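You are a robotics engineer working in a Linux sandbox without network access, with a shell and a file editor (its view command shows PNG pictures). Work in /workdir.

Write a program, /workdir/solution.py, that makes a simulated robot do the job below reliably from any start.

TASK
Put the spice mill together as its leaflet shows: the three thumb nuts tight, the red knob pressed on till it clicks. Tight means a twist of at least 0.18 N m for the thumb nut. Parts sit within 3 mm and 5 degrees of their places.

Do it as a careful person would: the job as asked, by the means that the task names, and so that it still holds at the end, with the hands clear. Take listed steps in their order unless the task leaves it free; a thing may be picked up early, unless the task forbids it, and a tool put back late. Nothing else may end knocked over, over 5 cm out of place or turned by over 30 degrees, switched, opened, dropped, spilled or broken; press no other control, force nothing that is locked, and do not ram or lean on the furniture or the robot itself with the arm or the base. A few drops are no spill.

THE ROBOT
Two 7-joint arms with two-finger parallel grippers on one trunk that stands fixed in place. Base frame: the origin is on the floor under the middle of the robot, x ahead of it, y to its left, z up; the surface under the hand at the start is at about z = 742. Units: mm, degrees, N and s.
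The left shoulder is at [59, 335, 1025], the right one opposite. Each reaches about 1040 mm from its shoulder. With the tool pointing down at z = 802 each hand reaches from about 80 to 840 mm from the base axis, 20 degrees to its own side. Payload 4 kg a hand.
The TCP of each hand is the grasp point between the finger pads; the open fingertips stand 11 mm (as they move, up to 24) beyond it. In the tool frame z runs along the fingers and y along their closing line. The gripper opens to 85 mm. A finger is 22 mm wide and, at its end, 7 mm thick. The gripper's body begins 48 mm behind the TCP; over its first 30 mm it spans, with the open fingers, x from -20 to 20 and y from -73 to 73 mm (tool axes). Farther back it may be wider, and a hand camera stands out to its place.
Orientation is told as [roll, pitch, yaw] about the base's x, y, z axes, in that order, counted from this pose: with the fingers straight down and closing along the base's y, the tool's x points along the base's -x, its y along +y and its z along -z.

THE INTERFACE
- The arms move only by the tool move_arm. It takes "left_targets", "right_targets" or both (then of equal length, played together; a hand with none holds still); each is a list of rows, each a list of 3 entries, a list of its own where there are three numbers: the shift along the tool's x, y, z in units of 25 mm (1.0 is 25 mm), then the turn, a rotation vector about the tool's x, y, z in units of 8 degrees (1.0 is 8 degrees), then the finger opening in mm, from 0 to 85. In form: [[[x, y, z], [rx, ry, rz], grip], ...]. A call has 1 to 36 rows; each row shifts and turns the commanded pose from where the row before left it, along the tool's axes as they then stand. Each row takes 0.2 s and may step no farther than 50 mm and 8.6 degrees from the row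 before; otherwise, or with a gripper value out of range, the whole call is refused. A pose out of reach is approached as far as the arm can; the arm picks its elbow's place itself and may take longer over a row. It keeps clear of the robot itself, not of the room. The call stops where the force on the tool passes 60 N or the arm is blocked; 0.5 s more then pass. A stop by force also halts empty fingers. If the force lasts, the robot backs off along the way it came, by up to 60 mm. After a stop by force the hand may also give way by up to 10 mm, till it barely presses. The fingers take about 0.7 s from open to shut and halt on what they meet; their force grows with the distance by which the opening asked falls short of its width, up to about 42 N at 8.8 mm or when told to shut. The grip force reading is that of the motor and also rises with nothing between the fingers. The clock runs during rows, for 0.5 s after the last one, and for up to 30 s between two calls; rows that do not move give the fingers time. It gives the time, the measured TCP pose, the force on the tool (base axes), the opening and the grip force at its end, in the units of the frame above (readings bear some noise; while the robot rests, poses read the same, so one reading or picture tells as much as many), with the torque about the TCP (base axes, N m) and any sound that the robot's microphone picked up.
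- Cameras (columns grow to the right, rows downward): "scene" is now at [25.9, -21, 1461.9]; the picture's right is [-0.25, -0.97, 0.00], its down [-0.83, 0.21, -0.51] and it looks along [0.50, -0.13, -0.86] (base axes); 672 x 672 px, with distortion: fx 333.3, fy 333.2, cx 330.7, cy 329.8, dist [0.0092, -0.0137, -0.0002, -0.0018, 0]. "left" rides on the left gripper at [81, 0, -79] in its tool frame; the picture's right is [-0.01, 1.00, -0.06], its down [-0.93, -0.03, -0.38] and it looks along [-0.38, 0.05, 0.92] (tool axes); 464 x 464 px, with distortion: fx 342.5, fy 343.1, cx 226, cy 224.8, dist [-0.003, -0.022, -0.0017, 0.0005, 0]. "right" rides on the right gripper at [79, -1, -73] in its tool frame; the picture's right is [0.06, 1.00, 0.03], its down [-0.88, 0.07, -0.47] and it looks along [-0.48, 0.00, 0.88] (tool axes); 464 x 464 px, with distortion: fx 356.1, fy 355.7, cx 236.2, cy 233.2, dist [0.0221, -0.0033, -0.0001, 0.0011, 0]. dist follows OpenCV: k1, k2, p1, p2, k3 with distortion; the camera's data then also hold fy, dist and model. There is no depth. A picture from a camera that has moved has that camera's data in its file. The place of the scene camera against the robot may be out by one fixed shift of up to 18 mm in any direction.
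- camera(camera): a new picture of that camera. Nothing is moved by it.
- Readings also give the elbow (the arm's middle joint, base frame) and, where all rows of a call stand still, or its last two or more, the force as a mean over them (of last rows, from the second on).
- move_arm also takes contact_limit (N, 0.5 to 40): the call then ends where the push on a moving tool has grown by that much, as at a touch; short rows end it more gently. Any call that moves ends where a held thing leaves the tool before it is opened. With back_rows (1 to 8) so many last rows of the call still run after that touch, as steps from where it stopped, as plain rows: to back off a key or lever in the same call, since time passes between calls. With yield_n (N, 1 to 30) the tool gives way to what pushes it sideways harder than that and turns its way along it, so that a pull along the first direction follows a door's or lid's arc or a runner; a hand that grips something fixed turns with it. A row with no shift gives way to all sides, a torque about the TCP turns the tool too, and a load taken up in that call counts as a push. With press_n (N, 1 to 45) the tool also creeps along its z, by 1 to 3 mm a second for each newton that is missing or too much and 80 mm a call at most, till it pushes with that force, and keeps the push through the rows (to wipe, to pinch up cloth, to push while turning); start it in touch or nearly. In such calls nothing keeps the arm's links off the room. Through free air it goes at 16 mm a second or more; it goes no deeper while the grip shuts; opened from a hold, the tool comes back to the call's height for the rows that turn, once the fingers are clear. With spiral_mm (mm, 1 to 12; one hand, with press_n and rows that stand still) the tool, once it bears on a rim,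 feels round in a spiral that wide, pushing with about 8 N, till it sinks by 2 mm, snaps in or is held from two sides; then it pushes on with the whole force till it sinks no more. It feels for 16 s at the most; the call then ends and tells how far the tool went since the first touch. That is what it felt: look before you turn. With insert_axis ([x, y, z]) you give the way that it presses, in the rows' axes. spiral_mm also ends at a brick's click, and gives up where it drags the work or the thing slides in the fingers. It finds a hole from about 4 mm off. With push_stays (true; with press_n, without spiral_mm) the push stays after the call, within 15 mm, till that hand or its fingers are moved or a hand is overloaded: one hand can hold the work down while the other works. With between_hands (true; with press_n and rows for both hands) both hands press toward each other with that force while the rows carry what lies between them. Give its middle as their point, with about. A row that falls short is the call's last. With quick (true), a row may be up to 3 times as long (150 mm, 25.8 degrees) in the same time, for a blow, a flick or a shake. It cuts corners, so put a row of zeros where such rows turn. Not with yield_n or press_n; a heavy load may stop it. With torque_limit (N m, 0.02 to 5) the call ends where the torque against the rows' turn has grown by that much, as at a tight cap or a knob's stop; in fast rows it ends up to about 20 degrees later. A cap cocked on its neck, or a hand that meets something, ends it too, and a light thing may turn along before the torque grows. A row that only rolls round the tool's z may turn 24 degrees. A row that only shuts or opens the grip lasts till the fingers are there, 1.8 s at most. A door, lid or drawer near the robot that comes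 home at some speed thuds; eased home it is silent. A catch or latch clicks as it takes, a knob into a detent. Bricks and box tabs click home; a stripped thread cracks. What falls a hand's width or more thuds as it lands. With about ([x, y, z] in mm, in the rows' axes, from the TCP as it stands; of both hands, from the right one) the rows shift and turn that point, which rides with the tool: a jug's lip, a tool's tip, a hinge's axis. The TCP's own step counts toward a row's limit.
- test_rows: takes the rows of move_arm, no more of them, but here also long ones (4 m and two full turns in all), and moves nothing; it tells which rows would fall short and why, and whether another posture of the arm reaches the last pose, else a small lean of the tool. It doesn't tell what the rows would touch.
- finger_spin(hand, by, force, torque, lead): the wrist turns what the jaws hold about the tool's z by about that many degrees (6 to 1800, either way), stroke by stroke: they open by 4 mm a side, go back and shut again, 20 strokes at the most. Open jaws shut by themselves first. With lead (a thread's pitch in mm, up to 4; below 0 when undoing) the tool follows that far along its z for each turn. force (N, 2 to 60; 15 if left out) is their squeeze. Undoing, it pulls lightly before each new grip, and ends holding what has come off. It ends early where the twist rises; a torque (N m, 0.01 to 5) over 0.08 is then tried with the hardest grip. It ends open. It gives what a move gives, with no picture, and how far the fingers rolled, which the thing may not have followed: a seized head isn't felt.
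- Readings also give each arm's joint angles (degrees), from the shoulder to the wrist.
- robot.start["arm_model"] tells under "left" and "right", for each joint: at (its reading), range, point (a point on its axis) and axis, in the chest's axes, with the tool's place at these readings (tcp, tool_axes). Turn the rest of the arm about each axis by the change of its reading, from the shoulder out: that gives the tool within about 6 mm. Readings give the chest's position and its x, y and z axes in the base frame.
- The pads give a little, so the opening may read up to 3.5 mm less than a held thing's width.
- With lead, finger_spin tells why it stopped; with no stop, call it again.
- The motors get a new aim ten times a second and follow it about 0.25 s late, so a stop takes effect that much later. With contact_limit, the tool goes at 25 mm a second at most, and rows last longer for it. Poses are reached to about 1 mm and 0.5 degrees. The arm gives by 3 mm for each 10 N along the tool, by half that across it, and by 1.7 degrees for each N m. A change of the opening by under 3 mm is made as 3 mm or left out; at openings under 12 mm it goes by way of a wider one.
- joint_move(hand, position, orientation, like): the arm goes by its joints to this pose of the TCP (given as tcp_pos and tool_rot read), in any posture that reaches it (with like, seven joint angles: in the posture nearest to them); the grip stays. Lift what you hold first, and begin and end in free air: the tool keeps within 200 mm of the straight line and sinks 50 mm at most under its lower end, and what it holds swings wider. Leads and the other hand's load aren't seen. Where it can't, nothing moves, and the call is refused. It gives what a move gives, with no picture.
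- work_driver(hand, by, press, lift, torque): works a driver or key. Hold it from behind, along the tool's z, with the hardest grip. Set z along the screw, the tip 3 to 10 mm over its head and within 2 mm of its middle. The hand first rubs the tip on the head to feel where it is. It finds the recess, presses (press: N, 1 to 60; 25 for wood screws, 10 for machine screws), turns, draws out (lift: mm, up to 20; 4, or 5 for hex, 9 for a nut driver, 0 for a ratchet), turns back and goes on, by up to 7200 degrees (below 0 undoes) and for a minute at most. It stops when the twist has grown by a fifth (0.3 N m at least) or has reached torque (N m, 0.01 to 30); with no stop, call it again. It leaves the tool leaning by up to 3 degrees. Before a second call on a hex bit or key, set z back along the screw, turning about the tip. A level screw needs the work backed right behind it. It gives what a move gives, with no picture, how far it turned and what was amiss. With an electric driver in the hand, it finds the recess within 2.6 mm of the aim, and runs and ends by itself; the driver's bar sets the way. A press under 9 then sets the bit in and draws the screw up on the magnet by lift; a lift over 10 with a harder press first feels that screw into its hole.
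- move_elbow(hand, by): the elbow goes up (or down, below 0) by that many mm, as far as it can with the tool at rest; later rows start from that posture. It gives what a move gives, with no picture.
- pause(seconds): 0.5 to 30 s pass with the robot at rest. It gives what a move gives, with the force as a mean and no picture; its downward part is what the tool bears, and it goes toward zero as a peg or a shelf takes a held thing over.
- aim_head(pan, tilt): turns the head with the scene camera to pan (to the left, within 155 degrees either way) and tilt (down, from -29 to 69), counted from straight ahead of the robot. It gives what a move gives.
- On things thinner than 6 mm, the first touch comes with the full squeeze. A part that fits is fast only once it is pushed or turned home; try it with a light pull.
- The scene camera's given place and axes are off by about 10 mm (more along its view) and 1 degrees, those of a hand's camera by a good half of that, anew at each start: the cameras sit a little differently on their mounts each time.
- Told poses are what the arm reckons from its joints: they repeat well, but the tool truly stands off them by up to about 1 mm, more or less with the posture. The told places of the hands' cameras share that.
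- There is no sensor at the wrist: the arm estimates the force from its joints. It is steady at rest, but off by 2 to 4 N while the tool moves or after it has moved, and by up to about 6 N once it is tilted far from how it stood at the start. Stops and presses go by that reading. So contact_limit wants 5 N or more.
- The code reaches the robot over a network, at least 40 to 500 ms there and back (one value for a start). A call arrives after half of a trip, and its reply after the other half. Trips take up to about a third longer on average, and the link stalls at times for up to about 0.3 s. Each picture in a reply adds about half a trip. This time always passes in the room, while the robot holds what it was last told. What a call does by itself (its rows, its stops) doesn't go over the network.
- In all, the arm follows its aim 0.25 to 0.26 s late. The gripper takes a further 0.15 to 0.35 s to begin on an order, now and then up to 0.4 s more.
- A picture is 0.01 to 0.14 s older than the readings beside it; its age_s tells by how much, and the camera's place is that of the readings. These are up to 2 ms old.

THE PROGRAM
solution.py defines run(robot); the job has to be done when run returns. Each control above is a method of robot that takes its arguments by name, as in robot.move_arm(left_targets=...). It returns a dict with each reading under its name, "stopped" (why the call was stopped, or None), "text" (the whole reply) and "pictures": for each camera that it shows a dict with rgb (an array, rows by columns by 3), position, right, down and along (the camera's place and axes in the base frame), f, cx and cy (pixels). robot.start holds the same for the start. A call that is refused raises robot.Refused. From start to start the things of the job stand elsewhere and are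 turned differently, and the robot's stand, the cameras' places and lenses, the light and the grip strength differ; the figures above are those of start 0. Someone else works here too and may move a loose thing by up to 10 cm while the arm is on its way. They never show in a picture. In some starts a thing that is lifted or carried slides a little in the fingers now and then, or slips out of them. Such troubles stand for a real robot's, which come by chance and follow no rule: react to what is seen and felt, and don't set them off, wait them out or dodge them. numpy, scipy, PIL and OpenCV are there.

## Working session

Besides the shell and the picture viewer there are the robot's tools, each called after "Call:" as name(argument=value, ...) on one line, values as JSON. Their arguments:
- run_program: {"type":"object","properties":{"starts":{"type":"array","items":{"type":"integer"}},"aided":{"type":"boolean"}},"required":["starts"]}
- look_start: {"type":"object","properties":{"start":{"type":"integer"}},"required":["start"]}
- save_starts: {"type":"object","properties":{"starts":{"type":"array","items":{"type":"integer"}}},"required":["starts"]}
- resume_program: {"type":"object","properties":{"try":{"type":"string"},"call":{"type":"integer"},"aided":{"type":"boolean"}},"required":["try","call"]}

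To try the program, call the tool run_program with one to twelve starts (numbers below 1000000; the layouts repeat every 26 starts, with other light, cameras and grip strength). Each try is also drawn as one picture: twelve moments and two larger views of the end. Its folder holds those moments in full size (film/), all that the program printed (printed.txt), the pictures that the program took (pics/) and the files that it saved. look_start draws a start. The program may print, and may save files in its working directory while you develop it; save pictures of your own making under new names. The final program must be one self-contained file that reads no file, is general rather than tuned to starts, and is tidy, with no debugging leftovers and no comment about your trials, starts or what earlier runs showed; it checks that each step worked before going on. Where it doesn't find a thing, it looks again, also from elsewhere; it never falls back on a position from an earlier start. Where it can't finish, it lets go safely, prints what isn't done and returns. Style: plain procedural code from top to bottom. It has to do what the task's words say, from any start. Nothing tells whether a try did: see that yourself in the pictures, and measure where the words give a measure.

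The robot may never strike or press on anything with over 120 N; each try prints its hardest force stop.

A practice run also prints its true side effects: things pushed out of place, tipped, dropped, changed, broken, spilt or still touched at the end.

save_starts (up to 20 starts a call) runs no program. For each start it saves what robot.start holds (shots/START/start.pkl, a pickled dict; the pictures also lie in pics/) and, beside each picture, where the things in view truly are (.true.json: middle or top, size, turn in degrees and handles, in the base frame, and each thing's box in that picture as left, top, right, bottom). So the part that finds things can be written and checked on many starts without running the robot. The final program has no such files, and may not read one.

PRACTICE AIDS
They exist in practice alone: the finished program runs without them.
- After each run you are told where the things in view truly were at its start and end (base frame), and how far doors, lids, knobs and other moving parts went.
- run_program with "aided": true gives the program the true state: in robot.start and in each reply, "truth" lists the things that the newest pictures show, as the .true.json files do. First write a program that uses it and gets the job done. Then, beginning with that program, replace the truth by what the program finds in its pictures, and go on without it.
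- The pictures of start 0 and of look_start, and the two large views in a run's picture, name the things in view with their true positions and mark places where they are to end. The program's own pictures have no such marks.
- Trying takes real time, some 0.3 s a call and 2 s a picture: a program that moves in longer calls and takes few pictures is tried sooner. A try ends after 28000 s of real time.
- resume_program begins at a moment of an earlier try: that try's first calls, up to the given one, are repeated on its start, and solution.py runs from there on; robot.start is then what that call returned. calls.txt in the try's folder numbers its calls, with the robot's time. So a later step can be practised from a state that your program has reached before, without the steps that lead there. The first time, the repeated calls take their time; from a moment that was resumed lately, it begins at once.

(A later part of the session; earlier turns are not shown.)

```bash
cd /workdir && cat src/f_calibrate.py src/g_room.py src/h_handling.py
```

```text
# ---------------------------------------------------------------- the cameras, the table's height and the mill's size

def fit_to_fingers(hand, views):
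    """Correct the camera's place on the hand by where it sees the finger pads."""
    subjects = [(view, finger_shape(view.opening), None) for view in views]
    told = now.told_mount[hand]
    _, shift = slide([sighting(view, form, inverse(told)) for view, form, _ in subjects], grid(14, 1.4, 20))
    rough = shifted(told, -shift @ views[0].tool[:3, :3])
    change = fit(subjects, lambda x: [inverse(moved_by(rough, x))] * len(views), [5] * 3 + [0.1] * 3, (5, 4, 3, 2, 2))
    now.mount[hand] = moved_by(rough, change)
    return match([sighting(view, form, inverse(now.mount[hand])) for view, form, _ in subjects])


def size_up_body(views):
    """Find the body while its size and the table's height are still unknown. Returns its pose and match."""
    tried = []
    for now.scale in np.arange(0.9, 1.11, 0.04):
        for guess in proposals('body', RESTS['body'][0], views, [], 2):
            near = showing(views, 'body', guess)[:5]
            for yaw in (-3, 0, 3, 177, 180, 183):
                T = turned_about(guess, middle('body', guess) / 2 + guess[:3, 3] / 2, yaw * UP)
                score, shift = slide([thinned(sight(view, 'body', T, []), 4) for view in near], grid(15, 2.5, 18))
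                tried.append((score, shifted(T, shift), now.scale))
    fitted = [fit_body(T, scale, showing(views, 'body', T), []) for _, T, scale in best_first(tried)[:6]]
    return best_first(fitted)[0]


def fit_body(guess, scale, views, finger_views):
    """Fit the body's pose and size and the cameras' mounts all at once. Returns the match and these three."""
    def state(x):
        mounts = {hand: moved_by(np.eye(4), change) @ now.mount[hand] for hand, change in zip(HANDS, (x[:6], x[6:12]))}
        return moved_by(guess, [*x[12:15], 0, 0, x[15]]), scale + x[16] / 100, mounts

    def placings(x):
        body, size, mounts = state(x)
        return ([inverse(shifted(view.tool, slack) @ mounts[view.hand]) @ sized(body, size)
                 for view, slack in zip(views, x[17:].reshape(-1, 3))]
                + [inverse(mounts[view.hand]) for view in finger_views])

    subjects = [(view, SHAPES['body'], []) for view in views]
    subjects += [(view, finger_shape(view.opening), None) for view in finger_views]
    x = fit(subjects, placings, [1] * 12 + [9] * 5 + [0.3] * 3 * len(views), (8, 6, 5, 4, 3, 2, 2))
    return match([sighting(view, SHAPES['body'], placing, []) for view, placing in zip(views, placings(x))]), *state(x)


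# ---------------------------------------------------------------- keeping clear

@functools.cache
def hand_points(opening):
    """Points all over the hand and wrist, in the tool frame."""
    solids = finger_solids(opening) + [
        box(-20, 20, -66 - opening / 12, 66 + opening / 12, -100, -48), box(-34, 34, -40, 40, -100, -78),
        box(-56, -35, -17, 17, -128, -88), box(38, 102, -19, 19, -122, -80), box(-46, 75, -46, 46, -175, -130),
        box(-48, 48, -48, 48, -360, -175)]
    points = []
    for s in solids:
        gap = 4 if s.high[2] > 0 else 14
        block = np.array(list(itertools.product(*(np.linspace(a, b, int((b - a) / gap) + 2) for a, b in zip(s.low, s.high)))))
        points.append(block[((block == s.low) | (block == s.high)).any(1)])
    return np.vstack(points)


def besides(*left_out):
    return [thing for thing in now.things if thing.pose is not None and all(thing is not one for one in left_out)]


def height_map(things, margin):
    heights = np.zeros(MAP.shape[:2], np.float32)
    hulls = [apply(sized(thing.pose), solid.hull) for thing in things for solid in SHAPES[thing.kind].solids]
    for hull in sorted(hulls, key=lambda points: points[:, 2].max()):
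        fill_hull(heights, cells(hull), float(hull[:, 2].max() - now.table))
    return cv2.dilate(heights, disc(margin))


def headroom(heights, points):
    return (points[:, 2] - now.table - sample(heights, cells(points)[None], cv2.INTER_NEAREST)[0]).min()


def chart_room(bare):
    """Whatever is neither bare table nor a part is in the way; it is taken to rise steeply from its outline."""
    free = (bare | (height_map(besides(), 20) > 0)).astype(np.uint8)
    free = cv2.morphologyEx(cv2.morphologyEx(free, cv2.MORPH_CLOSE, disc(4)), cv2.MORPH_OPEN, disc(12))
    inward = cv2.distanceTransform(1 - free, cv2.DIST_L2, 3) * CELL
    now.clutter = np.minimum((1 - free) * 15 + 2.7 * inward, np.where(MAP[..., 0] > 780, 300, 70)).astype(np.float32)


def travel(hand, goal, load=None, step=30):
    """Go to a pose, rising over whatever is on the way. `load` holds the carried points in the tool frame."""
    points = hand_points(round(float(reading(hand, 'opening'))))
    if load is not None:
        points = np.vstack([points, load])
    heights = np.maximum(height_map(besides(now.carried), 20), now.clutter)
    path = [now.aim[hand]] + swing_path(hand, now.aim[hand], goal, step)
    needed = np.array([max(S[2, 3] + 22 - headroom(heights, apply(S, points)) for S in line_path(A, B, 8))
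                       for A, B in zip(path[:1] + path, path[1:] + path[-1:])])
    needed = np.maximum(needed, min(path[0][2, 3], goal[2, 3]) if load is not None else [T[2, 3] for T in path])
    levels = np.minimum(np.maximum.accumulate(needed), np.maximum.accumulate(needed[::-1])[::-1])
    marks = [within_reach(hand, shifted(T, (level - T[2, 3]) * UP)) for T, level in zip(path, levels)]
    marks = [path[0]] + marks + [path[-1]]
    stop = play(hand, [T for A, B in zip(marks, marks[1:]) for T in line_path(A, B, step + 8)], rest=2)
    if stop:
        now.failed.append((hand, goal))
        raise Setback(f'the {hand} hand did not get where it should: {stop}')
    raise_elbow(hand)


def park(hand):
    rest = pose((480, 520 * SIDE[hand], now.table + 280), hand_axes(0))
    if apart(now.aim[hand], rest)[0] > 20:
        travel(hand, rest, step=40)


def make_way_for(hand):
    park(HANDS[hand == 'left'])


# ---------------------------------------------------------------- looking around

SURVEY = {'left': [(450, 380), (710, 380), (710, 210), (710, 40), (450, 40), (450, 210)],
          'right': [(450, -450), (710, -450), (710, -290), (710, -130), (450, -130), (450, -290)]}
PARTS = ('hopper', 'drawer', 'cover', 'ring', 'crank', 'knob', 'nut', 'nut', 'nut', 'cone', 'sleeve')


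def look_down(hand, place, height=330):
    """A picture from straight over a place on the table."""
    make_way_for(hand)
    now.grip[hand] = 85.0
    R = hand_axes(0, angle_between(now.mount[hand][:3, 2], UP))
    eye = np.r_[np.clip(place[0], 380, 740), place[1], now.table + height]
    travel(hand, pose(eye - R @ now.mount[hand][:3, 3], R), step=40)
    return snap(hand)


def survey(offset=(0, 0)):
    return [look_down(hand, np.add(place, offset)) for hand in HANDS for place in SURVEY[hand]]


def circle_body(hand):
    """Pictures of the body from four sides."""
    make_way_for(hand)
    target, views = apply(now.body.pose, (0, 0, 70)), []
    for side, lean in ((-100, 0), (-35, 28), (20, -12), (100, 10)):
        R = hand_axes(bearing(target - shoulder(hand)) + side, lean)
        for _ in range(4):
            T = pose(target - R @ apply(now.mount[hand], (0, -25, 235)), R)
            T[2, 3] = max(T[2, 3], now.table + 210)
            R = within_reach(hand, T)[:3, :3]
        travel(hand, T, step=40)
        views.append(snap(hand))
    return views


def check_camera(hand):
    """Fit the camera's mount to its own fingers, over a plain piece of table. Returns the pictures."""
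    for place in SURVEY[hand][::-1]:
        views = [look_down(hand, np.add(place, (80, 0)))]
        play(hand, [], rest=5)
        now.told_mount[hand] = inverse(tool(hand)) @ snap(hand).tool @ now.told_mount[hand]
        for opening in (55, 25):
            set_grip(hand, opening)
            views.append(snap(hand))
        set_grip(hand, 85)
        if fit_to_fingers(hand, views) > 0.55:
            return views
    raise GiveUp(f'the {hand} camera does not show its fingers clearly')


def forget_moved(views):
    """Give up the place of each loose thing that these views ought to show but do not."""
    for thing in besides(now.carried):
        if thing.seat is None:
            seen = [sight(view, thing.kind, thing.pose, besides(thing)) for view in showing(views, thing.kind, thing.pose)]
            seen = [one for one in seen if len(one.points) > 0.7 * one.whole]
            if seen and slide(seen, grid(2, 0.5))[0] < 0.6 * FOUND[thing.kind]:
                lose(thing)


def find_missing(views):
    """Look in these views for each thing whose place is not known: first as it usually lies, then any way up."""
    forget_moved(views)
    for ways, thing in itertools.product((1, None), now.things):
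        if thing.pose is None and thing.seat is None:
            score, T = search(thing.kind, RESTS[thing.kind][:ways], views, besides())
            if score > FOUND[thing.kind]:
                thing.pose = T
                move_body_to(now.body.pose)


FOUND = {'body': 0.3, 'drawer': 0.33, 'hopper': 0.38, 'crank': 0.38, 'cover': 0.4, 'ring': 0.4, 'knob': 0.46,
         'nut': 0.44, 'cone': 0.4, 'sleeve': 0.48}


def take_stock():
    """Calibrate the cameras, then find the body, its size, the table's height and every part."""
    finger_views = [view for hand in HANDS for view in check_camera(hand)]
    views = []
    for offset in ((0, 0), (-70, 80), (40, -80)):
        views += survey(offset)
        score, body, scale, _ = size_up_body(views)
        if score > FOUND['body']:
            break
    else:
        raise GiveUp("the mill's body is nowhere to be seen")
    now.body.pose, now.scale, now.table = body, scale, body[2, 3]
    close = [view for hand in HANDS[::-1] for view in circle_body(hand)]
    _, now.body.pose, now.scale, now.mount = fit_body(body, scale, close + showing(views, 'body', body), finger_views)
    now.table = now.body.pose[2, 3]
    bare = bare_table(views)
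    find_missing(views)
    chart_room(bare)


def lose(thing, last_seen=None):
    thing.last_seen = middle(thing.kind, thing.pose) if last_seen is None else last_seen
    thing.pose = None
    if thing is now.body:
        move_body_to(None)
    else:
        thing.seat = None


def nearer_hand(place):
    return min(HANDS, key=lambda hand: norm((place - shoulder(hand))[:2]))


def find_again(thing):
    """Search where the thing was last seen, then all over the table."""
    if thing.last_seen is not None:
        hand = nearer_hand(thing.last_seen)
        views = [look_down(hand, thing.last_seen[:2] + offset, 310) for offset in ((-110, 0), (0, -70), (0, 70))]
        find_missing(views)
    for offset in ((0, 0), (-70, 80), (40, -80)):
        if thing.pose is None:
            find_missing(survey(offset))
    if thing.pose is None:
        raise GiveUp(f'the {thing.kind} is nowhere to be seen')


# ---------------------------------------------------------------- choosing a grip

# Where an upright part is held: the point between the pads, its width there, the lowest height that a
# fingertip may have on it, and the leans of the hand with which it can be fitted, the best first.
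GRIPS = {'drawer': ((0, -24, 20), 57.2, 6, (0, -12, 12)),
         'ring': ((0, 0, 13), 39.8, 4.5, (28, 36)),
         'cone': ((0, 0, 26), 19.8, 16, (28, 36)),
         'sleeve': ((0, 0, 28), 15.8, 14, (28, 16, 36)),
         'hopper': ((0, 0, 47), 58.6, 33, (28, 16, 36)),
         'cover': ((0, 0, 15), 28.0, 10, (10, 0)),
         'crank': ((0, 0, 6), 21.6, 1.5, (0, 10, -10)),
         'nut': ((0, 0, 9), 25.6, 3.5, (0,)),
         'knob': ((0, 0, 23.5), 25.6, 14, (0, 12)),
         'body': ((0, 0, 100), 10.0, 80, (28, 36))}
WAISTS = {'drawer': (0, 0, 17), 'ring': (0, 0, 9), 'cone': (0, 0, 4), 'sleeve': (0, 0, 22), 'hopper': (0, 0, 32),
          'cover': (0, 0, 6.5), 'crank': (0, 0, 5), 'nut': (0, 0, 9), 'knob': (0, 0, 23.5)}


def tilt_of(T):
    return angle_between(T[:3, 2], UP)


def grips(kind, T, leans):
    """The ways to take a part that lies at pose T: (tool pose in the part's frame, width, cost)."""
    point, width, lowest, _ = GRIPS[kind]
    if tilt_of(T) > 20:
        point, lowest = WAISTS[kind], 1.5
    point = apply(sized(T), point)
    if kind in ROUND + ('hopper', 'body'):
        upright = abs(T[2, 2]) > 0.94
        headings = bearing(T[:3, 0]) + np.arange(0, 360, 15) if upright else bearing(T[:3, 2]) + np.array([0, 180])
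    else:
        closing = next(T[:3, i] for i in ((0, 2) if kind == 'drawer' else (1, 2)) if abs(T[2, i]) < 0.5)
        headings = bearing(closing) + np.array([90, 270])
    for heading, (rank, lean) in itertools.product(headings, enumerate(leans)):
        R = hand_axes(heading, lean)
        if tilt_of(T) > 20:
            width = np.ptp(SHAPES[kind].solids[0].hull @ (R[:, 1] @ T[:3, :3]))
        bite = min(9.0, (point[2] - now.table - lowest * now.scale - 11 * abs(R[2, 0])) / -R[2, 2])
        at = pose(point - (fingertip(width * now.scale) - bite) * R[:, 2], R)
        ears_hidden = 3 * (R[:, 1] @ T[:3, 1]) ** 2 if kind == 'hopper' else 0
        if bite > 0:
            yield inverse(T) @ at, width * now.scale, 0.3 * rank + max(0, 3 - bite) / 2 + ears_hidden


def hand_cost(hand, T, opening, maps):
    """What speaks against this pose of the hand, reached from above; infinite if it cannot be taken."""
    cost = strain(hand, T) + strain(hand, shifted(T, 70 * UP))
    if np.isinf(cost):
        return cost
    points = apply(T, hand_points(round(opening)))
    close, wide = (headroom(heights, points) for heights in maps)
    if close < 0.5:
        return np.inf
    cost += 4 * sum(who == hand and apart(T, at)[0] < 120 and apart(T, at)[1] < 20 for who, at in now.failed)
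    return cost / 2 + np.clip(-wide / 4, 0, 1.5) + np.clip(-headroom(now.clutter, points) / 2, 0, 20)


def best_move(thing, T, goals, leans, work_cost=lambda hand, at: 0):
    """The cheapest way for one hand to carry a part from pose T to one of the goals, or None."""
    maps = [height_map(besides(thing), margin) for margin in (2, 8)]
    takes = [(-cost - (16 - spare) / 8 - hand_cost(hand, T @ grip, min(85, width + spare), maps), hand, grip, width, spare)
             for hand in HANDS for grip, width, cost in grips(thing.kind, T, leans) for spare in (16, 8)]
    best, lowest = None, np.inf
    for merit, hand, grip, width, spare in best_first(takes):
        for goal in goals if -merit < lowest else []:
            cost = work_cost(hand, goal @ grip) - merit
            cost += hand_cost(hand, goal @ grip, width + 8, maps) if cost < lowest else 0
            if cost < lowest:
                lowest = cost
                best = SimpleNamespace(hand=hand, grip=grip, width=width, spare=spare, goal=goal, cost=cost, way_out=None)
    return best


# ---------------------------------------------------------------- taking and putting down

def move_body_to(T):
    now.body.pose = T
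    for thing in now.things:
        if thing.seat is not None:
            thing.pose = None if T is None else T @ thing.seat


def ease(hand, T, step=2.5, limit=6.0):
    """Go to a pose slowly. Tells whether it was reached; a touch counts once it comes twice at the same place."""
    for _ in range(6):
        before = tool(hand)
        if not straight(hand, T, step, contact_limit=limit):
            break
        if apart(before, tool(hand))[0] < 1.2:
            break
        step = 1.0
    return apart(T, tool(hand))[0] < 2


def grasp(thing, move):
    """Look at the thing closely and grip it. Notes how it sits in the hand as `move.held`."""
    hand, kind, others = move.hand, thing.kind, besides(thing)
    make_way_for(hand)
    now.grip[hand] = 85.0
    travel(hand, shifted(thing.pose @ move.grip, 70 * UP))
    views = [snap(hand)]
    score, T = home_in(kind, thing.pose, views, others, reach=5)
    if score < 0.7 * FOUND[kind]:
        lose(thing)
        raise Setback(f'the {kind} is no longer where it was')
    set_grip(hand, move.width + move.spare)
    straight(hand, shifted(T @ move.grip, 25 * UP), rest=2)
    views.append(snap(hand))
    yaw = 0.01 if kind in ROUND and abs(T[2, 2]) > 0.94 else 3
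    _, thing.pose = refine(kind, T, views, others, (3, 3, 0.5, 0.01, 0.01, yaw))
    if not ease(hand, thing.pose @ move.grip):
        now.failed.append((hand, thing.pose @ move.grip))
        lose(thing)
        raise Setback(f'the fingers met something beside the {kind}')
    settle(hand, thing.pose @ move.grip)
    set_grip(hand, max(0, move.width - 12))
    now.carried, now.move, move.held = thing, move, inverse(tool(hand)) @ thing.pose
    check_hold(thing, move)


def take(thing, move):
    grasp(thing, move)
    straight(move.hand, shifted(now.aim[move.hand], 30 * UP), 8, rest=2)
    measure_hold(thing, move)


def holding(move):
    return -5 < reading(move.hand, 'opening') - move.width < 3


def check_hold(thing, move):
    if not holding(move):
        raise Setback(f'the {thing.kind} is not in the fingers')


def measure_hold(thing, move):
    check_hold(thing, move)
    view = snap(move.hand)
    T = view.tool @ move.held
    yaw = 0.01 if thing.kind in ROUND and abs(T[2, 2]) > 0.94 else 2
    score, T = refine(thing.kind, T, [view], [], (1, 1, 0.1, 0.1, 0.1, yaw))
    move.held = inverse(view.tool) @ T
    return view


def carry(thing, move, T):
    travel(move.hand, T @ inverse(move.held), apply(sized(move.held), SHAPES[thing.kind].edges[:, :3]), 20)
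    check_hold(thing, move)


def let_go(thing, move, T):
    set_grip(move.hand, move.width + 8)
    now.carried, thing.pose = None, T
    straight(move.hand, shifted(now.aim[move.hand], 45 * UP), 10)


def free_spots(thing, avoid):
    """Places on the bare table with room for the part, the handiest first."""
    taken = (height_map(besides(thing), 0) + height_map([now.body], 25) + now.clutter + avoid) > 0
    room = cv2.distanceTransform(np.uint8(~taken), cv2.DIST_L2, 3) * CELL - SHAPES[thing.kind].radius * now.scale
    reach = np.maximum(*(norm(MAP - shoulder(hand)[:2]) for hand in HANDS))
    merit = (np.minimum(room, 50) / 20 - norm(MAP - thing.pose[:2, 3]) / 250 - np.clip(reach - 650, 0, 100) / 100
             - np.maximum(0, 440 - MAP[..., 0]) / 40)
    merit[(room < 18) | (abs(MAP[..., 0] - 560) > 190) | (abs(MAP[..., 1]) > 480)] = -np.inf
    for _ in range(40):
        cell = np.unravel_index(merit.argmax(), merit.shape)
        if np.isfinite(merit[cell]):
            yield MAP[cell]
        merit[norm(MAP - MAP[cell]) < 50] = -np.inf


def righted(thing):
    """Axes to set the part down with: upright, or failing that turned as far toward upright as a hand can."""
    R = thing.pose[:3, :3]
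    swing, tilt = swing_onto(R[:, 2], UP), tilt_of(thing.pose)
    axes = [unit(swing)] if tilt < 170 else [R @ turn(yaw * UP)[:, 0] for yaw in range(0, 360, 45)]
    for angle in [tilt] + [angle for angle in (105, 90, 55) if angle < tilt - 5]:
        yield [turn(yaw * UP) @ turn(angle * axis) @ R for axis in axes for yaw in range(0, 360, 15)]


def plan_shift(thing, usable, avoid):
    """A move that puts the part on a free spot, if possible so that `usable` holds for its new pose."""
    leans = (0, 15, 30, 45, -15) if tilt_of(thing.pose) < 20 else (40, 50, -30, -40, 60, 0)
    for choosy, all_axes in itertools.product((True, False), righted(thing)):
        for spot in itertools.islice(free_spots(thing, avoid), 40 if choosy else 6):
            goals = [shifted(on_table(thing.kind, R, spot), 0.5 * UP) for R in all_axes]
            if choosy:
                goals = [goal for goal in goals if tilt_of(goal) < 5]
                alike = thing.kind in ROUND
                goals = (goals if any(map(usable, goals[:1])) else []) if alike else list(filter(usable, goals))
            move = goals and best_move(thing, thing.pose, goals, leans)
            if move:
                return move
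    return None


def set_down(thing, move):
    carry(thing, move, shifted(move.goal, 25 * UP))
    measure_hold(thing, move)
    ease(move.hand, move.goal @ inverse(move.held), 2)
    let_go(thing, move, move.goal)


def shift(thing, usable=lambda T: True, avoid=0):
    """Put a part elsewhere on the table, or else a neighbour that keeps the hand from it."""
    loose = [other for other in besides(now.body) if other.seat is None]
    for other in sorted(loose, key=lambda other: norm(other.pose[:3, 3] - thing.pose[:3, 3]))[:4]:
        around = 0 if other is thing else norm(MAP - thing.pose[:2, 3]) < 130
        move = plan_shift(other, usable if other is thing else lambda T: True, avoid + around)
        if move:
            take(other, move)
            return set_down(other, move)
    raise GiveUp(f'no hand can get at the {thing.kind}')


def locate(*kinds):
    for thing in now.things:
        if thing.pose is None and thing.kind in kinds:
            find_again(thing)


def fetch(kind, base, places, work_cost):
    """Pick up such a part with a grip that can take it to one of the places, given in the frame of `base`."""
    def direct(thing, T):
        return tilt_of(T) < 20 and best_move(thing, T, base.pose @ places, GRIPS[kind][3], work_cost)

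    for _ in range(6):
        locate('body', kind)
        loose = [thing for thing in now.things if thing.kind == kind and thing.seat is None]
        moves = [(-move.cost, thing, move) for thing in loose if (move := direct(thing, thing.pose))]
        if moves:
            _, thing, move = best_first(moves)[0]
            move.base, move.place = base, inverse(base.pose) @ move.goal
            take(thing, move)
            return thing, move
        shift(loose[0], functools.partial(direct, loose[0]), work_area(now.body.pose) * (kind == 'drawer'))
    raise GiveUp(f'the {kind} cannot be held the way it has to go on')


def recover():
    """After a setback: put back what is still held, note what was lost, and lift the hands clear."""
    thing, move = now.carried, now.move
    if thing and holding(move) and thing is not now.body:
        if move.way_out is not None:
            straight(move.hand, move.way_out, 4)
        move.goal = shifted(thing.pose, 0.5 * UP)
        set_down(thing, move)
    elif thing:
        now.carried = None
        lose(thing, tool(move.hand)[:3, 3])
    for hand in HANDS:
        if tool(hand)[2, 3] < now.table + 230:
            set_grip(hand, reading(hand, 'opening') + 10)
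            straight(hand, within_reach(hand, shifted(tool(hand), 70 * UP)), 8)
        raise_elbow(hand)
```

```bash
cd /workdir && cat src/i_steps.py src/j_run.py
```

```text
# ---------------------------------------------------------------- a place to work

def on_mill(x, y, z, yaw=0):
    return pose(np.multiply((x, y, z), now.scale), turn(yaw * UP))


def work_area(site):
    """The cells that the body crosses on its way to this site, and those over which its drawer goes in there."""
    area = fill_hull(np.zeros(MAP.shape[:2], np.uint8), cells(apply(sized(site), box(-55, 55, -175, -60, 0, 0).hull)))
    if apart(site, now.body.pose)[0] > 1:
        fill_hull(area, cells(np.vstack([apply(sized(T), box(-110, 110, -95, 75, 0, 0).hull) for T in (site, now.body.pose)])))
    return area


def standing_in(area):
    def edges(thing):
        return cells(apply(sized(thing.pose), SHAPES[thing.kind].edges[:, :3]))

    return [thing for thing in besides(now.body) if sample(area, edges(thing)[None], cv2.INTER_NEAREST).any()]


def site_cost(site):
    """What speaks against building the mill here: the arms' strain over its pins, and all that has to be moved."""
    upright = [(STUD_X, 0, 165), (-STUD_X, 0, 165), (0, 0, 240), (PIN_X, 0, 250), (0, -125, 110), (0, -70, 120)]
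    strains = [min(strain(hand, pose(point, hand_axes(0))) for hand in HANDS) for point in apply(sized(site), upright)]
    if max(strains) > 1.9:
        return np.inf
    area, way = work_area(site), apart(site, now.body.pose)[0]
    return (np.square(strains).sum() + 3 * (way > 1) + way / 100 + 2 * len(standing_in(area))
            + np.count_nonzero(area * now.clutter) / 30)


def make_room():
    """Slide the body to where the hands can work on it, and clear the table before the drawer's slot."""
    locate('body', *PARTS)
    sites = [shifted(now.body.pose, step) for step in grid(300, 20)]
    site = min((T for T in sites if T[0, 3] >= min(430, now.body.pose[0, 3])), key=site_cost)
    for _ in PARTS:
        stays = apart(site, now.body.pose)[0] < 1
        in_the_way = [thing for thing in standing_in(work_area(site)) if not (stays and thing.kind == 'drawer')]
        if in_the_way:
            shift(in_the_way[0], avoid=work_area(site))
        elif stays:
            return
        else:
            slide_body(site)
            site = now.body.pose if np.isfinite(site_cost(now.body.pose)) else site
    raise Setback('there is no room to work')


def slide_body(site):
    """Draw the body over the table by its spindle, bearing part of its weight."""
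    move = best_move(now.body, now.body.pose, [site], GRIPS['body'][3])
    if not move:
        raise GiveUp("no hand can get at the mill's body")
    grasp(now.body, move)
    start, goal = now.aim[move.hand], site @ inverse(move.held)
    play(move.hand, [shifted(start, 3 * UP)] + line_path(shifted(start, 3 * UP), shifted(goal, 3 * UP), 5) + [goal], rest=2)
    check_hold(now.body, move)
    let_go(now.body, move, tool(move.hand) @ move.held)
    views = [look_down(move.hand, now.body.pose[:2, 3] + offset) for offset in ((-60, -60), (-60, 60))]
    score, T = home_in('body', now.body.pose, views, besides(now.body), range(-15, 16, 3), 6)
    confirm(now.body, score, T)


def confirm(thing, score, T):
    """Take a new measurement of the body or of a part on it, if the pictures bear it out."""
    if score < 0.7 * FOUND[thing.kind]:
        lose(now.body)
        raise Setback(f'the {thing.kind} is not where it should be')
    if thing is now.body:
        move_body_to(T)
    else:
        thing.pose, thing.seat = T, inverse(now.body.pose) @ T


# ---------------------------------------------------------------- fitting parts

ANY_YAW = range(0, 360, 15)


def tool_for(move, rise=0.0):
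    """The tool's pose with the held part this much over its place on the mill."""
    return shifted(move.base.pose @ move.place @ inverse(move.held), rise * UP)


def height_left(move):
    return (tool(move.hand) - tool_for(move))[2, 3]


def measure(base, views):
    """Find the body, or a part on it, anew in these pictures."""
    hiding = besides(base, now.carried)
    if now.carried:
        hiding += [SimpleNamespace(kind=now.carried.kind, pose=view.tool @ now.move.held) for view in views]
    confirm(base, *refine(base.kind, base.pose, views, hiding, (3, 3, 1, 0.01, 0.01, 2), (8, 5, 3, 2, 2)))


def hover(poses, opening, work_cost):
    """Bring an empty hand over the easiest of these poses (body frame) and find the body from there."""
    locate('body')
    maps = [height_map(besides(*[thing for thing in now.things if thing.kind in ('nut', 'knob')]), m) for m in (2, 8)]

    def cost(choice):
        hand, T = choice[0], now.body.pose @ choice[1]
        gap, twist = apart(T, tool(hand))
        return hand_cost(hand, T, opening, maps) + work_cost(hand, T) + gap / 1000 + twist / 600

    hand, at = choice = min(itertools.product(HANDS, poses), key=cost)
    if np.isinf(cost(choice)):
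        raise GiveUp('the mill is out of reach')
    make_way_for(hand)
    now.grip[hand] = 85.0
    travel(hand, shifted(now.body.pose @ at, 70 * UP))
    views = [snap(hand)]
    measure(now.body, views)
    set_grip(hand, opening)
    return hand, at, views


def bring_over(thing, move, pin_top):
    """Hold the part just over the pin that it goes on, having measured both with the same camera."""
    rise = pin_top * now.scale - move.place[2, 3]
    back = -unit(tool_for(move)[:3, 0] * [1, 1, 0])
    carry(thing, move, shifted(move.base.pose @ move.place, (rise + 45) * UP + 25 * back))
    views = [snap(move.hand)]
    straight(move.hand, tool_for(move, rise + 40))
    straight(move.hand, tool_for(move, rise + 10), 8, rest=3)
    views.append(measure_hold(thing, move))
    measure(move.base, views)
    move.way_out = tool_for(move, rise + 25)
    settle(move.hand, tool_for(move, rise + 3), move.held[:3, 3], 0.25)


def lower(thing, move, enough):
    """Let the part down till it is no more than `enough` over its place, feeling for the hole if it sticks."""
    for _ in range(4):
        ease(move.hand, tool_for(move), 2.5 if height_left(move) > 30 else 1.2)
        check_hold(thing, move)
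        if height_left(move) < enough:
            return
        play(move.hand, [], rest=3, press_n=8, spiral_mm=3, insert_axis=(-now.aim[move.hand][2, :3]).tolist())
        move.place = shifted(move.place, ((tool(move.hand) - tool_for(move))[:3, 3] * [1, 1, 0]) @ move.base.pose[:3, :3])
    raise Setback(f'the {thing.kind} does not go on')


def gap_under(thing, views):
    """How far a part on the mill stands over its seat, and how well the pictures bear that out."""
    others, guess = besides(thing), shifted(thing.pose, 3 * UP)
    _, rise = slide([sight(view, thing.kind, guess, others) for view in views], np.outer(np.arange(-5, 7, 0.3), UP))
    score, T = refine(thing.kind, shifted(guess, rise), views, others, (0.3, 0.3, 2, 0.01, 0.01, 0.3), (3, 2, 2))
    return (T - thing.pose)[2, 3], score


def stack(kind, height, drop, yaws=ANY_YAW):
    """Thread a part on the spindle and let it go `drop` over its seat."""
    def work_cost(hand, at):
        return strain(hand, shifted(at, (SPINDLE_TOP - height + 40) * UP)) / 2

    thing, move = fetch(kind, now.body, [on_mill(0, 0, height + drop, yaw) for yaw in yaws], work_cost)
    bring_over(thing, move, SPINDLE_TOP)
    lower(thing, move, 2.0)
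    thing.seat = on_mill(0, 0, height, bearing(move.place[:3, 0]))
    let_go(thing, move, now.body.pose @ thing.seat)
    say('gap', kind, *gap_under(thing, [snap(move.hand)]))


# ---------------------------------------------------------------- the drawer

DRAWER_HOME, PULL_END = -4.7, -56.3


def start_drawer():
    """Slide the drawer into its slot as far as the fingers allow."""
    def work_cost(hand, at):
        return strain(hand, shifted(at, 60 * UP - 55 * now.body.pose[:3, 1]))

    thing, move = fetch('drawer', now.body, [on_mill(0, -45, LEDGE + 1.6)], work_cost)
    carry(thing, move, now.body.pose @ on_mill(0, -30, 185))
    views = [snap(move.hand)]
    carry(thing, move, now.body.pose @ on_mill(0, -105, 75))
    measure(now.body, views + [measure_hold(thing, move)])
    move.way_out = shifted(tool_for(move), -51 * now.scale * now.body.pose[:3, 1])
    straight(move.hand, shifted(move.way_out, 12 * UP), 10)
    settle(move.hand, move.way_out)
    went_in = ease(move.hand, tool_for(move))
    check_hold(thing, move)
    if not went_in:
        raise Setback('the drawer does not go in')
    thing.seat = on_mill(0, -45, LEDGE)
    let_go(thing, move, now.body.pose @ thing.seat)


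def fitted(kind, x=0):
    return min((thing for thing in now.things if thing.kind == kind and thing.seat is not None),
               key=lambda thing: abs(thing.seat[0, 3] - x))


def shut_drawer():
    """Push the drawer home by its pull, with the side of the shut fingers."""
    start = on_mill(0, -112, 25)[:3, 3] + (0, -11, fingertip(0) - 5)
    hand, at, _ = hover([pose(start, hand_axes(heading)) for heading in (90, 270)], 0, lambda hand, at: 0)
    home = shifted(at, (0, (112 + DRAWER_HOME + PULL_END) * now.scale, 0))
    ease(hand, now.body.pose @ at, 5)
    ease(hand, now.body.pose @ shifted(home, (0, 3, 0)), 2)
    short = (home - inverse(now.body.pose) @ tool(hand))[1, 3]
    say('drawer short', short)
    straight(hand, now.body.pose @ at)
    straight(hand, shifted(now.body.pose @ at, 70 * UP))
    if short > 1.5:
        raise Setback('the drawer sticks')
    fitted('drawer').seat = on_mill(0, DRAWER_HOME, LEDGE)
    move_body_to(now.body.pose)


# ---------------------------------------------------------------- the thumb nuts

PITCH = 1.0


def rolled(T, angle):
    return moved_by(T, (0, 0, 0, 0, 0, angle))


def rolling(T, start, end):
    return [rolled(T, angle) for angle in np.linspace(start, end, int(abs(end - start) / 23.5) + 2)[1:]]


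def swing_at(x):
    """How far the hand may roll either way over a stud; beside the hopper its knuckles have little room."""
    return 35 if x else 58


def rolling_cost(x, hand, at):
    if x and abs(at[:3, 0] @ now.body.pose[:3, 0]) < 0.99:
        return np.inf
    return max(strain(hand, rolled(at, side * swing_at(x))) for side in (1, -1))


def set_nut(x, height, stud_top):
    """Put a nut on its stud and start it on the thread."""
    places = [on_mill(x, 0, height, yaw) for yaw in ANY_YAW]
    thing, move = fetch('nut', now.body, places, functools.partial(rolling_cost, x))
    bring_over(thing, move, stud_top)
    lower(thing, move, 9.0)
    straight(move.hand, tool_for(move, height_left(move) - 0.7), 1)
    play(move.hand, rolling(now.aim[move.hand], 0, swing_at(x)))
    thing.seat = on_mill(x, 0, height)
    let_go(thing, move, now.body.pose @ thing.seat)


def spin(hand, at, angle, torque):
    """One stroke on a nut with the hardest grip. Tells whether the twist rose to this torque."""
    straight(hand, rolled(at, -angle / 2))
    now.reply = now.robot.finger_spin(hand=hand, by=angle, force=60, torque=torque, lead=PITCH)
    now.aim[hand], now.grip[hand] = tool(hand), float(min(85, reading(hand, 'opening')))
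    return 'twist' in (now.reply['stopped'] or '')


def tighten(x):
    """Run a nut down in light strokes, then turn it till the twist shows twice that it is tight."""
    thing, swing = fitted('nut', x), swing_at(x)
    width = GRIPS['nut'][1] * now.scale
    seat = thing.seat[:3, 3] + (fingertip(width) + 4 * now.scale) * UP
    hand, at, views = hover([pose(seat, hand_axes(yaw)) for yaw in ANY_YAW], width + 10, functools.partial(rolling_cost, x))
    at = now.body.pose @ at
    for _ in range(8):
        gap, score = gap_under(thing, views)
        say('nut gap', gap, score)
        here = shifted(at, max(gap - 0.5, 0) * UP)
        if not ease(hand, here, 4):
            raise Setback('the fingers met something beside the nut')
        settle(hand, here)
        strokes = min(8, int((gap - 0.7) / PITCH * 180 / swing))
        if strokes < 2:
            break
        here = now.aim[hand]
        stroke = [None, width - 2, *rolling(here, -swing, swing), None, width + 8]
        again = (rolling(here, swing, -swing) + stroke) * (strokes - 1)
        if play(hand, rolling(here, 0, -swing) + stroke + again + rolling(here, swing, 0), rest=2):
            raise Setback('the hand met something while it turned the nut')
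        views = [snap(hand)]
    for torque in np.linspace(0.3, 0.22, 16).round(3).tolist():
        if spin(hand, at, 2 * swing, torque) and (spin(hand, at, 45, 0.4) or spin(hand, at, 45, torque)):
            break
    else:
        raise Setback('the nut does not get tight')
    straight(hand, at, rest=2)
    gap, score = gap_under(thing, [snap(hand)])
    say('end gap', gap, score)
    straight(hand, shifted(at, 45 * UP), 10)
    if gap > 2.5:
        raise Setback('the nut is stuck over its seat')


# ---------------------------------------------------------------- the knob

def press(hand, forces):
    """Push down ever harder. Tells whether something clicked."""
    for force in forces:
        play(hand, [], rest=6, press_n=force)
        if any(sound in (now.reply.get('heard') or '') for sound in ('snap', 'click')):
            return True
    return False


def set_knob():
    """Put the knob on the crank's pin and push it as hard as the grip holds."""
    crank = fitted('crank')
    thing, move = fetch('knob', crank, [on_mill(PIN_X, 0, 7.3, yaw) for yaw in ANY_YAW], lambda hand, at: 0)
    bring_over(thing, move, PIN_TOP)
    lower(thing, move, 9.0)
    now.clicked = press(move.hand, [17])
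    say('knob left', height_left(move))
    thing.seat = crank.seat @ move.place
    let_go(thing, move, now.body.pose @ thing.seat)


def click_knob():
    """Unless the knob has clicked already, press on it with the shut fingers."""
    if now.clicked:
        return
    top = apply(sized(fitted('knob').seat), (0, 0, 32.5)) + fingertip(0) * UP
    hand, at, _ = hover([pose(top, hand_axes(yaw)) for yaw in ANY_YAW], 0, lambda hand, at: 0)
    ease(hand, shifted(now.body.pose @ at, -2 * UP))
    now.clicked = press(hand, [25, 35, 45])
    straight(hand, shifted(tool(hand), 45 * UP), 10)
    if not now.clicked:
        raise Setback('the knob does not click')


# ---------------------------------------------------------------- the whole job

STEPS = [('finding the parts', take_stock),
         ('making room for the work', make_room),
         ('putting the drawer in', start_drawer),
         ('shutting the drawer', shut_drawer),
         ('fitting the ring', stack, 'ring', 61.5, 3),
         ('fitting the cone', stack, 'cone', 61.5, 4),
         ('fitting the sleeve', stack, 'sleeve', 91.6, 2),
         ('fitting the hopper', stack, 'hopper', 61.5, 1.2, (0, 180)),
         ('putting the first nut on', set_nut, -STUD_X, 66.3, STUD_TOP),
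         ('tightening the first nut', tighten, -STUD_X),
         ('putting the second nut on', set_nut, STUD_X, 66.3, STUD_TOP),
         ('tightening the second nut', tighten, STUD_X),
         ('fitting the cover', stack, 'cover', 111.3, 1.2),
         ('fitting the crank', stack, 'crank', 131.3, 0.7, (0,)),
         ('putting the top nut on', set_nut, 0, 141, SPINDLE_TOP),
         ('tightening the top nut', tighten, 0),
         ('putting the knob on', set_knob),
         ('pressing the knob till it clicks', click_knob),
         ('checking that the top nut is still tight', tighten, 0)]


def begin(robot):
    now.robot, now.reply, now.carried, now.move, now.failed = robot, robot.start, None, None, []
    now.aim = {hand: tool(hand) for hand in HANDS}
    now.grip = {hand: 85.0 for hand in HANDS}
    now.told_mount = {hand: inverse(tool(hand)) @ camera_pose(robot.start['pictures'][hand]) for hand in HANDS}
    now.mount = dict(now.told_mount)
    now.wood = {hand: [] for hand in HANDS}
    now.scale, now.table = 1.0, 742.0
    now.clutter = np.zeros(MAP.shape[:2], np.float32)
    now.things = [SimpleNamespace(kind=kind, pose=None, seat=None, last_seen=None) for kind in ('body',) + PARTS]
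    now.body = now.things[0]


def carry_out(step, *arguments):
    for attempt in range(7):
        try:
            if attempt:
                recover()
            return step(*arguments)
        except (Setback, now.robot.Refused) as setback:
            print(f'Setback: {setback}')
    raise GiveUp('it went wrong too often')


def withdraw():
    """Set down whatever is held on what is under it, and take both hands away."""
    if now.carried and holding(now.move):
        hand = now.move.hand
        ease(hand, shifted(tool(hand), (now.table + 25 - tool(hand)[2, 3]) * UP), 4)
        let_go(now.carried, now.move, tool(hand) @ now.move.held)
    recover()
    for hand in sorted(HANDS, key=lambda hand: abs(tool(hand)[1, 3])):
        try:
            park(hand)
        except Setback as setback:
            print(f'Setback: {setback}')


def run(robot):
    begin(robot)
    for done, (name, *step) in enumerate(STEPS):
        try:
            carry_out(*step)
        except GiveUp as reason:
            print(f'Stopped at {name}: {reason}. Not done:', ', '.join(entry[0] for entry in STEPS[done:]))
            break
    else:
        print('The mill is put together: the three nuts are tight and the knob has clicked.')
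    withdraw()
```

```bash
cd /workdir && cat tmp/dev_head.py tmp/full.py tmp/mk.sh tmp/last.sh tmp/held.py tmp/lib.py tmp/mont.py; nproc; free -g; ls runs | tail -20
```

```text
import time, pickle, os, traceback
np.set_printoptions(precision=2, suppress=True, linewidth=200, legacy='1.25')
DEV = SimpleNamespace(calls=0, log=[], n=0)
LOG = open('log.txt', 'a'); JOINTS = open('joints.txt', 'a')
def held_truth(T):
    th = getattr(now, 'carried', None)
    t = true_of(th.kind if th else 'nut', T[:3, 3])
    if t is None or (not th and norm(np.array(t['centre']) - T[:3, 3]) > 40): return ''
    return '%s %s tilt %s yaw %s' % (t['name'].split()[-1], np.round(apply(inverse(T), t['centre']), 1), t.get('tilt'), t['yaw'])
class Spy:
    def __init__(self, robot):
        self._r = robot; self.start = robot.start; self.Refused = robot.Refused
    def __getattr__(self, name):
        def call(**kw):
            r = getattr(self._r, name)(**kw); DEV.calls += 1; DEV.truth = r.get('truth') or []
            if name != 'camera':
                h = kw.get('hand') or ('left' if 'left_targets' in kw else 'right')
                T = pose(r[h + '_tcp_pos'], hand_axes(r[h + '_tool_rot'][2] - 180, r[h + '_tool_rot'][1], r[h + '_tool_rot'][0]))
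                print(DEV.calls, name, h[0], np.round(r[h + '_tcp_pos']).astype(int), np.round(r[h + '_tool_rot']).astype(int), np.round(r[h + '_joint angles']).astype(int),
                      'off', np.round(r[h + '_joint angles'] - posture(h, T)).astype(int), int(norm(stretch(h, T))), 'open', r[h + '_opening'], r[h + '_grip_force'], 'F', r[h + '_force'], held_truth(T), file=JOINTS, flush=True)
                extra = {k: v for k, v in kw.items() if not k.endswith('_targets')}
                lines = [l for l in r['text'].split('\n') if l.strip() and not l.startswith(('time', 'left_', 'right_', 'chest', 'head', 'left joints', 'right joints'))]
                if r.get('stopped') or lines or name != 'move_arm':
                    h = kw.get('hand') or ('left' if 'left_targets' in kw else 'right')
                    say('   >', name, extra, ' | '.join(lines).replace("the force on the tool changed by as much as was asked; the commanded pose now lies on the row's line, as far along as the tool got", 'touch')[:420], r.get(h + '_force'))
            return r
        return call
def say(*a):
    a = [round(float(x), 2) if isinstance(x, (float, np.floating)) else np.round(x) if isinstance(x, tuple) and all(isinstance(y, float) for y in x) else x for x in a]
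    print('%4d %4.0f' % (DEV.calls, now.reply.get('time', 0)), *a, flush=True, file=LOG)
def draw(view, seens, N=None, gamma=.7):
    im = (255 * (view.rgb[:, :, ::-1] / 255.).clip(0, 1) ** gamma).astype(np.uint8)
    P = np.vstack([s.pixels for s in seens])
    if N is None or not len(P): M = np.array([[1., 0, 0], [0, 1, 0]]); N = 232
    else:
        lo, hi = P.min(0), P.max(0); c = (lo + hi) / 2; r = (hi - lo).max() * .6 + 8
        M = np.array([[N / r, 0, N - c[0] * N / r], [0, N / r, N - c[1] * N / r]])
    im = cv2.warpAffine(im, M, (2 * N, 2 * N), flags=cv2.INTER_CUBIC)
    for s, col in zip(seens, [(255, 255, 0), (0, 255, 0), (255, 0, 255), (0, 0, 255)] * 9):
        for q in s.pixels @ M[:, :2].T + M[:, 2]: cv2.circle(im, (int(round(q[0])), int(round(q[1]))), 1, col, -1)
    return im
_refine = refine
def checkpoint(name):
    d = {k: v for k, v in vars(now).items() if k not in ('robot', 'reply')}
    pickle.dump((DEV.calls, d), open('cp_%s.pkl' % name, 'wb')); say('checkpoint', name)
def restore(robot, path):
    DEV.calls, d = pickle.load(open(path, 'rb')); vars(now).update(d); now.robot, now.reply = robot, robot.start

_make_view = make_view
def make_view(hand, picture, opening):
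    v = _make_view(hand, picture, opening); v.call = DEV.calls; return v
FITS = open('fits.pkl', 'ab')
def refine(kind, T, views, others, *a, **k):
    import sys
    score, F = _refine(kind, T, views, others, *a, **k)
    f = sys._getframe(1); names = []
    while f is not None: names.append(f.f_code.co_name); f = f.f_back
    who = names[1] if names[0] == 'home_in' else names[0]
    if 'search' not in names and views:
        DEV.n += 1
        say('  fit', DEV.n, who, kind, '%.2f' % score, middle(kind, F) - middle(kind, T), turn_vector(F[:3, :3] @ T[:3, :3].T), true_off(kind, F))
        cv2.imwrite('f%03d_%s_%s.jpg' % (DEV.n, who, kind), draw(views[-1], [sight(views[-1], kind, F, others)], None if kind == 'body' else 160))
        pickle.dump(dict(n=DEV.n, who=who, kind=kind, T=T, F=F, views=[(v.call, v.opening) for v in views], others=[(o.kind, o.pose) for o in others], truth=DEV.truth), FITS); FITS.flush()
    return score, F
DEV.truth = []
def true_of(kind, near):
    ts = [t for t in DEV.truth if t['name'].endswith(kind)]
    return min(ts, key=lambda t: norm(np.array(t['centre']) - near)) if ts else None
def true_off(kind, F):
    t = true_of(kind, middle(kind, F))
    return '' if t is None else 'true %s tilt %s' % (np.round(np.array(t['centre']) - middle(kind, F), 1), t.get('tilt'))
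_print = print
def print(*a, **k):
    _print(*a, **k)
    if 'file' not in k: say('PRINT', *a)
_carry_out = carry_out
def carry_out(step, *arguments):
    try:
        _carry_out(step, *arguments)
    except GiveUp: raise
    except Exception:
        say(traceback.format_exc()); raise GiveUp('bug')
    DEV.step = getattr(DEV, 'step', 0) + 1
    checkpoint('%02d' % DEV.step); say('DONE', step.__name__, *arguments[:1])
def report():
    b = true_of('body', np.zeros(3))
    if b is None: return
    s = sum(b['size']) / 464; R = turn(b['yaw'] * UP); o = np.array(b['centre']) - s * R @ (0, -10, 77)
    for t in DEV.truth:
        if t['name'].split()[-1] in SHAPES and t is not b:
            say('END', t['name'], np.round((np.array(t['centre']) - o) @ R / s, 1), wrap(t['yaw'] - b['yaw']), t['tilt'])

_run = run
def run(robot):
    _run(Spy(robot))
    now.robot.camera(camera='scene'); report()
#!/bin/sh
cd /workdir && cat src/*.py tmp/dev_head.py tmp/$1.py > solution.py && python3 -m py_compile solution.py && echo ok
#!/bin/sh
cd /workdir; n=$(ls runs | tail -1 | cut -c1-3); for d in runs/${n}_*; do echo "== $d"; cut -c1-${W:-260} $d/log.txt | grep -v "${V:-@@@}" | tail -${1:-100}; done
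import re,sys,numpy as np
for run in sys.argv[1:]:
    prev=None; print('==',run)
    for l in open(run+'/joints.txt'):
        m=re.match(r'(\d+) (\w+) (\w) (\[.*?\]) (\[.*?\]).*open ([\d.-]+) ([\d.-]+) F (\[.*?\]) ?(?:(\w+) \[(.*?)\] tilt (\S+) yaw (\S+))?',l)
        if not m[9]:
            if prev and prev[3]>10 and float(m[6])<prev[4]-4: print('  GONE',m[1],prev[0],m[4])
            prev=None; continue
        p=np.array(m[10].split(),float); cur=(m[9],p,m[11],float(m[7]),float(m[6]),m[4],m[1])
        if prev and prev[0]==cur[0] and prev[3]>10 and cur[4]<prev[4]+3 and (np.linalg.norm(p-prev[1])>2.2 or (cur[0]!='knob' and abs(float(cur[2])-float(prev[2]))>2)):
            print('  ',m[1],cur[0],prev[5],'->',m[4],m[5],prev[1],'->',p,'tilt',prev[2],cur[2],'open',prev[4],cur[4],'grip',prev[3],cur[3])
        prev=cur
import os
os.environ['OMP_NUM_THREADS']='1'; os.environ['OPENBLAS_NUM_THREADS']='1'
import glob, pickle, sys, time
sys.path.insert(0,'/workdir/tmp')
from mont import mont
for _f in sorted(glob.glob('/workdir/src/*.py')):
    exec(compile(open(_f).read(), _f, 'exec'))
np.set_printoptions(precision=2, suppress=True, linewidth=200)
CEN={'body':(0,-10,77),'drawer':(0,-8,17),'ring':(0,0,9),'cone':(0,0,15),'sleeve':(0,0,20),'hopper':(0,0,27.5),'cover':(0,0,9.5),'crank':(39.5,0,11),'nut':(0,0,7),'knob':(0,0,16.7)}
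def load(run):
    d=pickle.load(open(run+'/data.pkl','rb'))
    now.mount={}; V=[]; now.wood={h:[] for h in HANDS}
    for e in d['views']:
        if e['hand'] not in now.mount or e['tag']=='fingers': now.mount[e['hand']]=inverse(e['tool'])@camera_pose(e['pic'])
    now.told_mount=dict(now.mount)
    for e in d['views']:
        v=make_view(e['hand'],e['pic'],e['opening']); v.tag=e['tag']; V.append(v)
    bt=[t for t in d['truth'] if t['name'].endswith('body')][0]
    s=sum(bt['size'])/(180+130+154)
    T=[]
    for t in d['truth']:
        k=t['name'].split()[-1]
        if k in CEN:
            R=turn((0,0,t['yaw']))
            T.append(SimpleNamespace(kind=k,pose=pose(np.array(t['centre'])-s*R@CEN[k],R),centre=np.array(t['centre'])))
    return V,T,s,bt['foot_top_z'][0]
def draw(view,seens,N=None,gamma=.7):
    im=(255*(view.rgb[:,:,::-1]/255.).clip(0,1)**gamma).astype(np.uint8)
    P=np.vstack([s.pixels for s in seens])
    if N is None: M=np.array([[1.,0,0],[0,1,0]]); N=232
    else:
        lo,hi=P.min(0),P.max(0); c=(lo+hi)/2; r=(hi-lo).max()*.55+5
        M=np.array([[N/r,0,N-c[0]*N/r],[0,N/r,N-c[1]*N/r]])
    im=cv2.warpAffine(im,M,(2*N,2*N),flags=cv2.INTER_CUBIC)
    for s,col in zip(seens,[(255,255,0),(0,255,0),(255,0,255),(0,0,255)]*9):
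        for q in s.pixels@M[:,:2].T+M[:,2]: cv2.circle(im,(int(round(q[0])),int(round(q[1]))),1,col,-1)
    return im
RUNS=sorted(glob.glob('/workdir/runs/011_*'))
OLD=sorted(glob.glob('/workdir/runs/009_*')+glob.glob('/workdir/runs/010_*'))
def calibrated(run):
    V,T,s,z=load(run); now.scale=s; now.table=z
    FV=[]
    for h in HANDS:
        F=[v for v in V if v.hand==h and v.tag=='survey']+[v for v in V if v.hand==h and v.tag=='fingers'][:2]
        sc,sh=slide([sighting(v,finger_shape(v.opening),inverse(now.mount[h])) for v in (F[-3:] if len(F)>5 else F[-1:])],grid(13,1.3,18))
        m0=now.mount[h]; m=shifted(m0,-sh@F[-1].tool[:3,:3])
        x=fit([(v,finger_shape(v.opening),None) for v in F],lambda x:[inverse(moved_by(m,x))]*len(F),[5,5,5,.1,.1,.1],(5,4,3,2,2))
        now.mount[h]=moved_by(m,x); FV+=F[-4:]
    mf=dict(now.mount); now.mf=mf
    B=[v for v in V if v.tag=='body']
    b=[t for t in T if t.kind=='body'][0]; b.pose[2,3]=z
    def state(x):
        return {h:moved_by(mf[h],x[6*i:6*i+6]) for i,h in enumerate(HANDS)}, moved_by(b.pose,[*x[12:15],0,0,x[15]]), s+x[16]/100
    def placings(x):
        m,P,sc=state(x)
        return [inverse(shifted(v.tool,x[17+3*i:20+3*i])@m[v.hand])@sized(P,sc) for i,v in enumerate(B)]+[inverse(m[v.hand]) for v in FV]
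    x=fit([(v,SHAPES['body'],[]) for v in B]+[(v,finger_shape(v.opening),None) for v in FV],placings,[5,5,5,1,1,1]*2+[9,9,9,9,9]+[.3]*24,(8,6,4,3,2,2))
    now.mount,b.pose,now.scale=state(x); now.table=b.pose[2,3]
    return V,T
import json
def cp(path):
    n,d=pickle.load(open(path,'rb')); vars(now).update(d); return n
def picview(run,call,opening):
    calls=[int(l.split()[0]) for l in open(run+'/calls.txt') if 'camera' in l]
    pics=sorted(f for f in glob.glob(run+'/pics/*.png') if '/000_' not in f)
    f=pics[calls.index(call)]; p=json.load(open(f[:-3]+'json')); p['rgb']=cv2.imread(f)[:,:,::-1]
    return make_view(f.split('_')[-1][:-4],p,opening)
def fits(run):
    out=[]; f=open(run+'/fits.pkl','rb')
    while True:
        try: out.append(pickle.load(f))
        except EOFError: return out
import sys, cv2, numpy as np
def mont(files, out, cols=3, crop=None, scale=1.0):
    ims=[]
    for f in files:
        im=cv2.imread(f) if isinstance(f,str) else f
        if crop: im=im[crop[1]:crop[3],crop[0]:crop[2]]
        if scale!=1: im=cv2.resize(im,None,fx=scale,fy=scale,interpolation=cv2.INTER_CUBIC if scale>1 else cv2.INTER_AREA)
        ims.append(im)
    h=max(i.shape[0] for i in ims); w=max(i.shape[1] for i in ims)
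    rows=(len(ims)+cols-1)//cols
    M=np.zeros((rows*h,cols*w,3),np.uint8)
    for k,i in enumerate(ims):
        M[k//cols*h:k//cols*h+i.shape[0],k%cols*w:k%cols*w+i.shape[1]]=i
    cv2.imwrite(out,M)
if __name__=='__main__':
    mont(sys.argv[4:],sys.argv[1],int(sys.argv[2]),None,float(sys.argv[3]))
2
               total        used        free      shared  buff/cache   available
Mem:               3           0           3           0           0           3
Swap:              0           0           0
014_start2
015_start2
016_start2
017_start2
018_start2
019_start2
020_start2
021_start4
022_start4
023_start4
024_start4
025_start4
026_start0
026_start1
026_start10
026_start12
026_start3
026_start5
026_start6
026_start7
```

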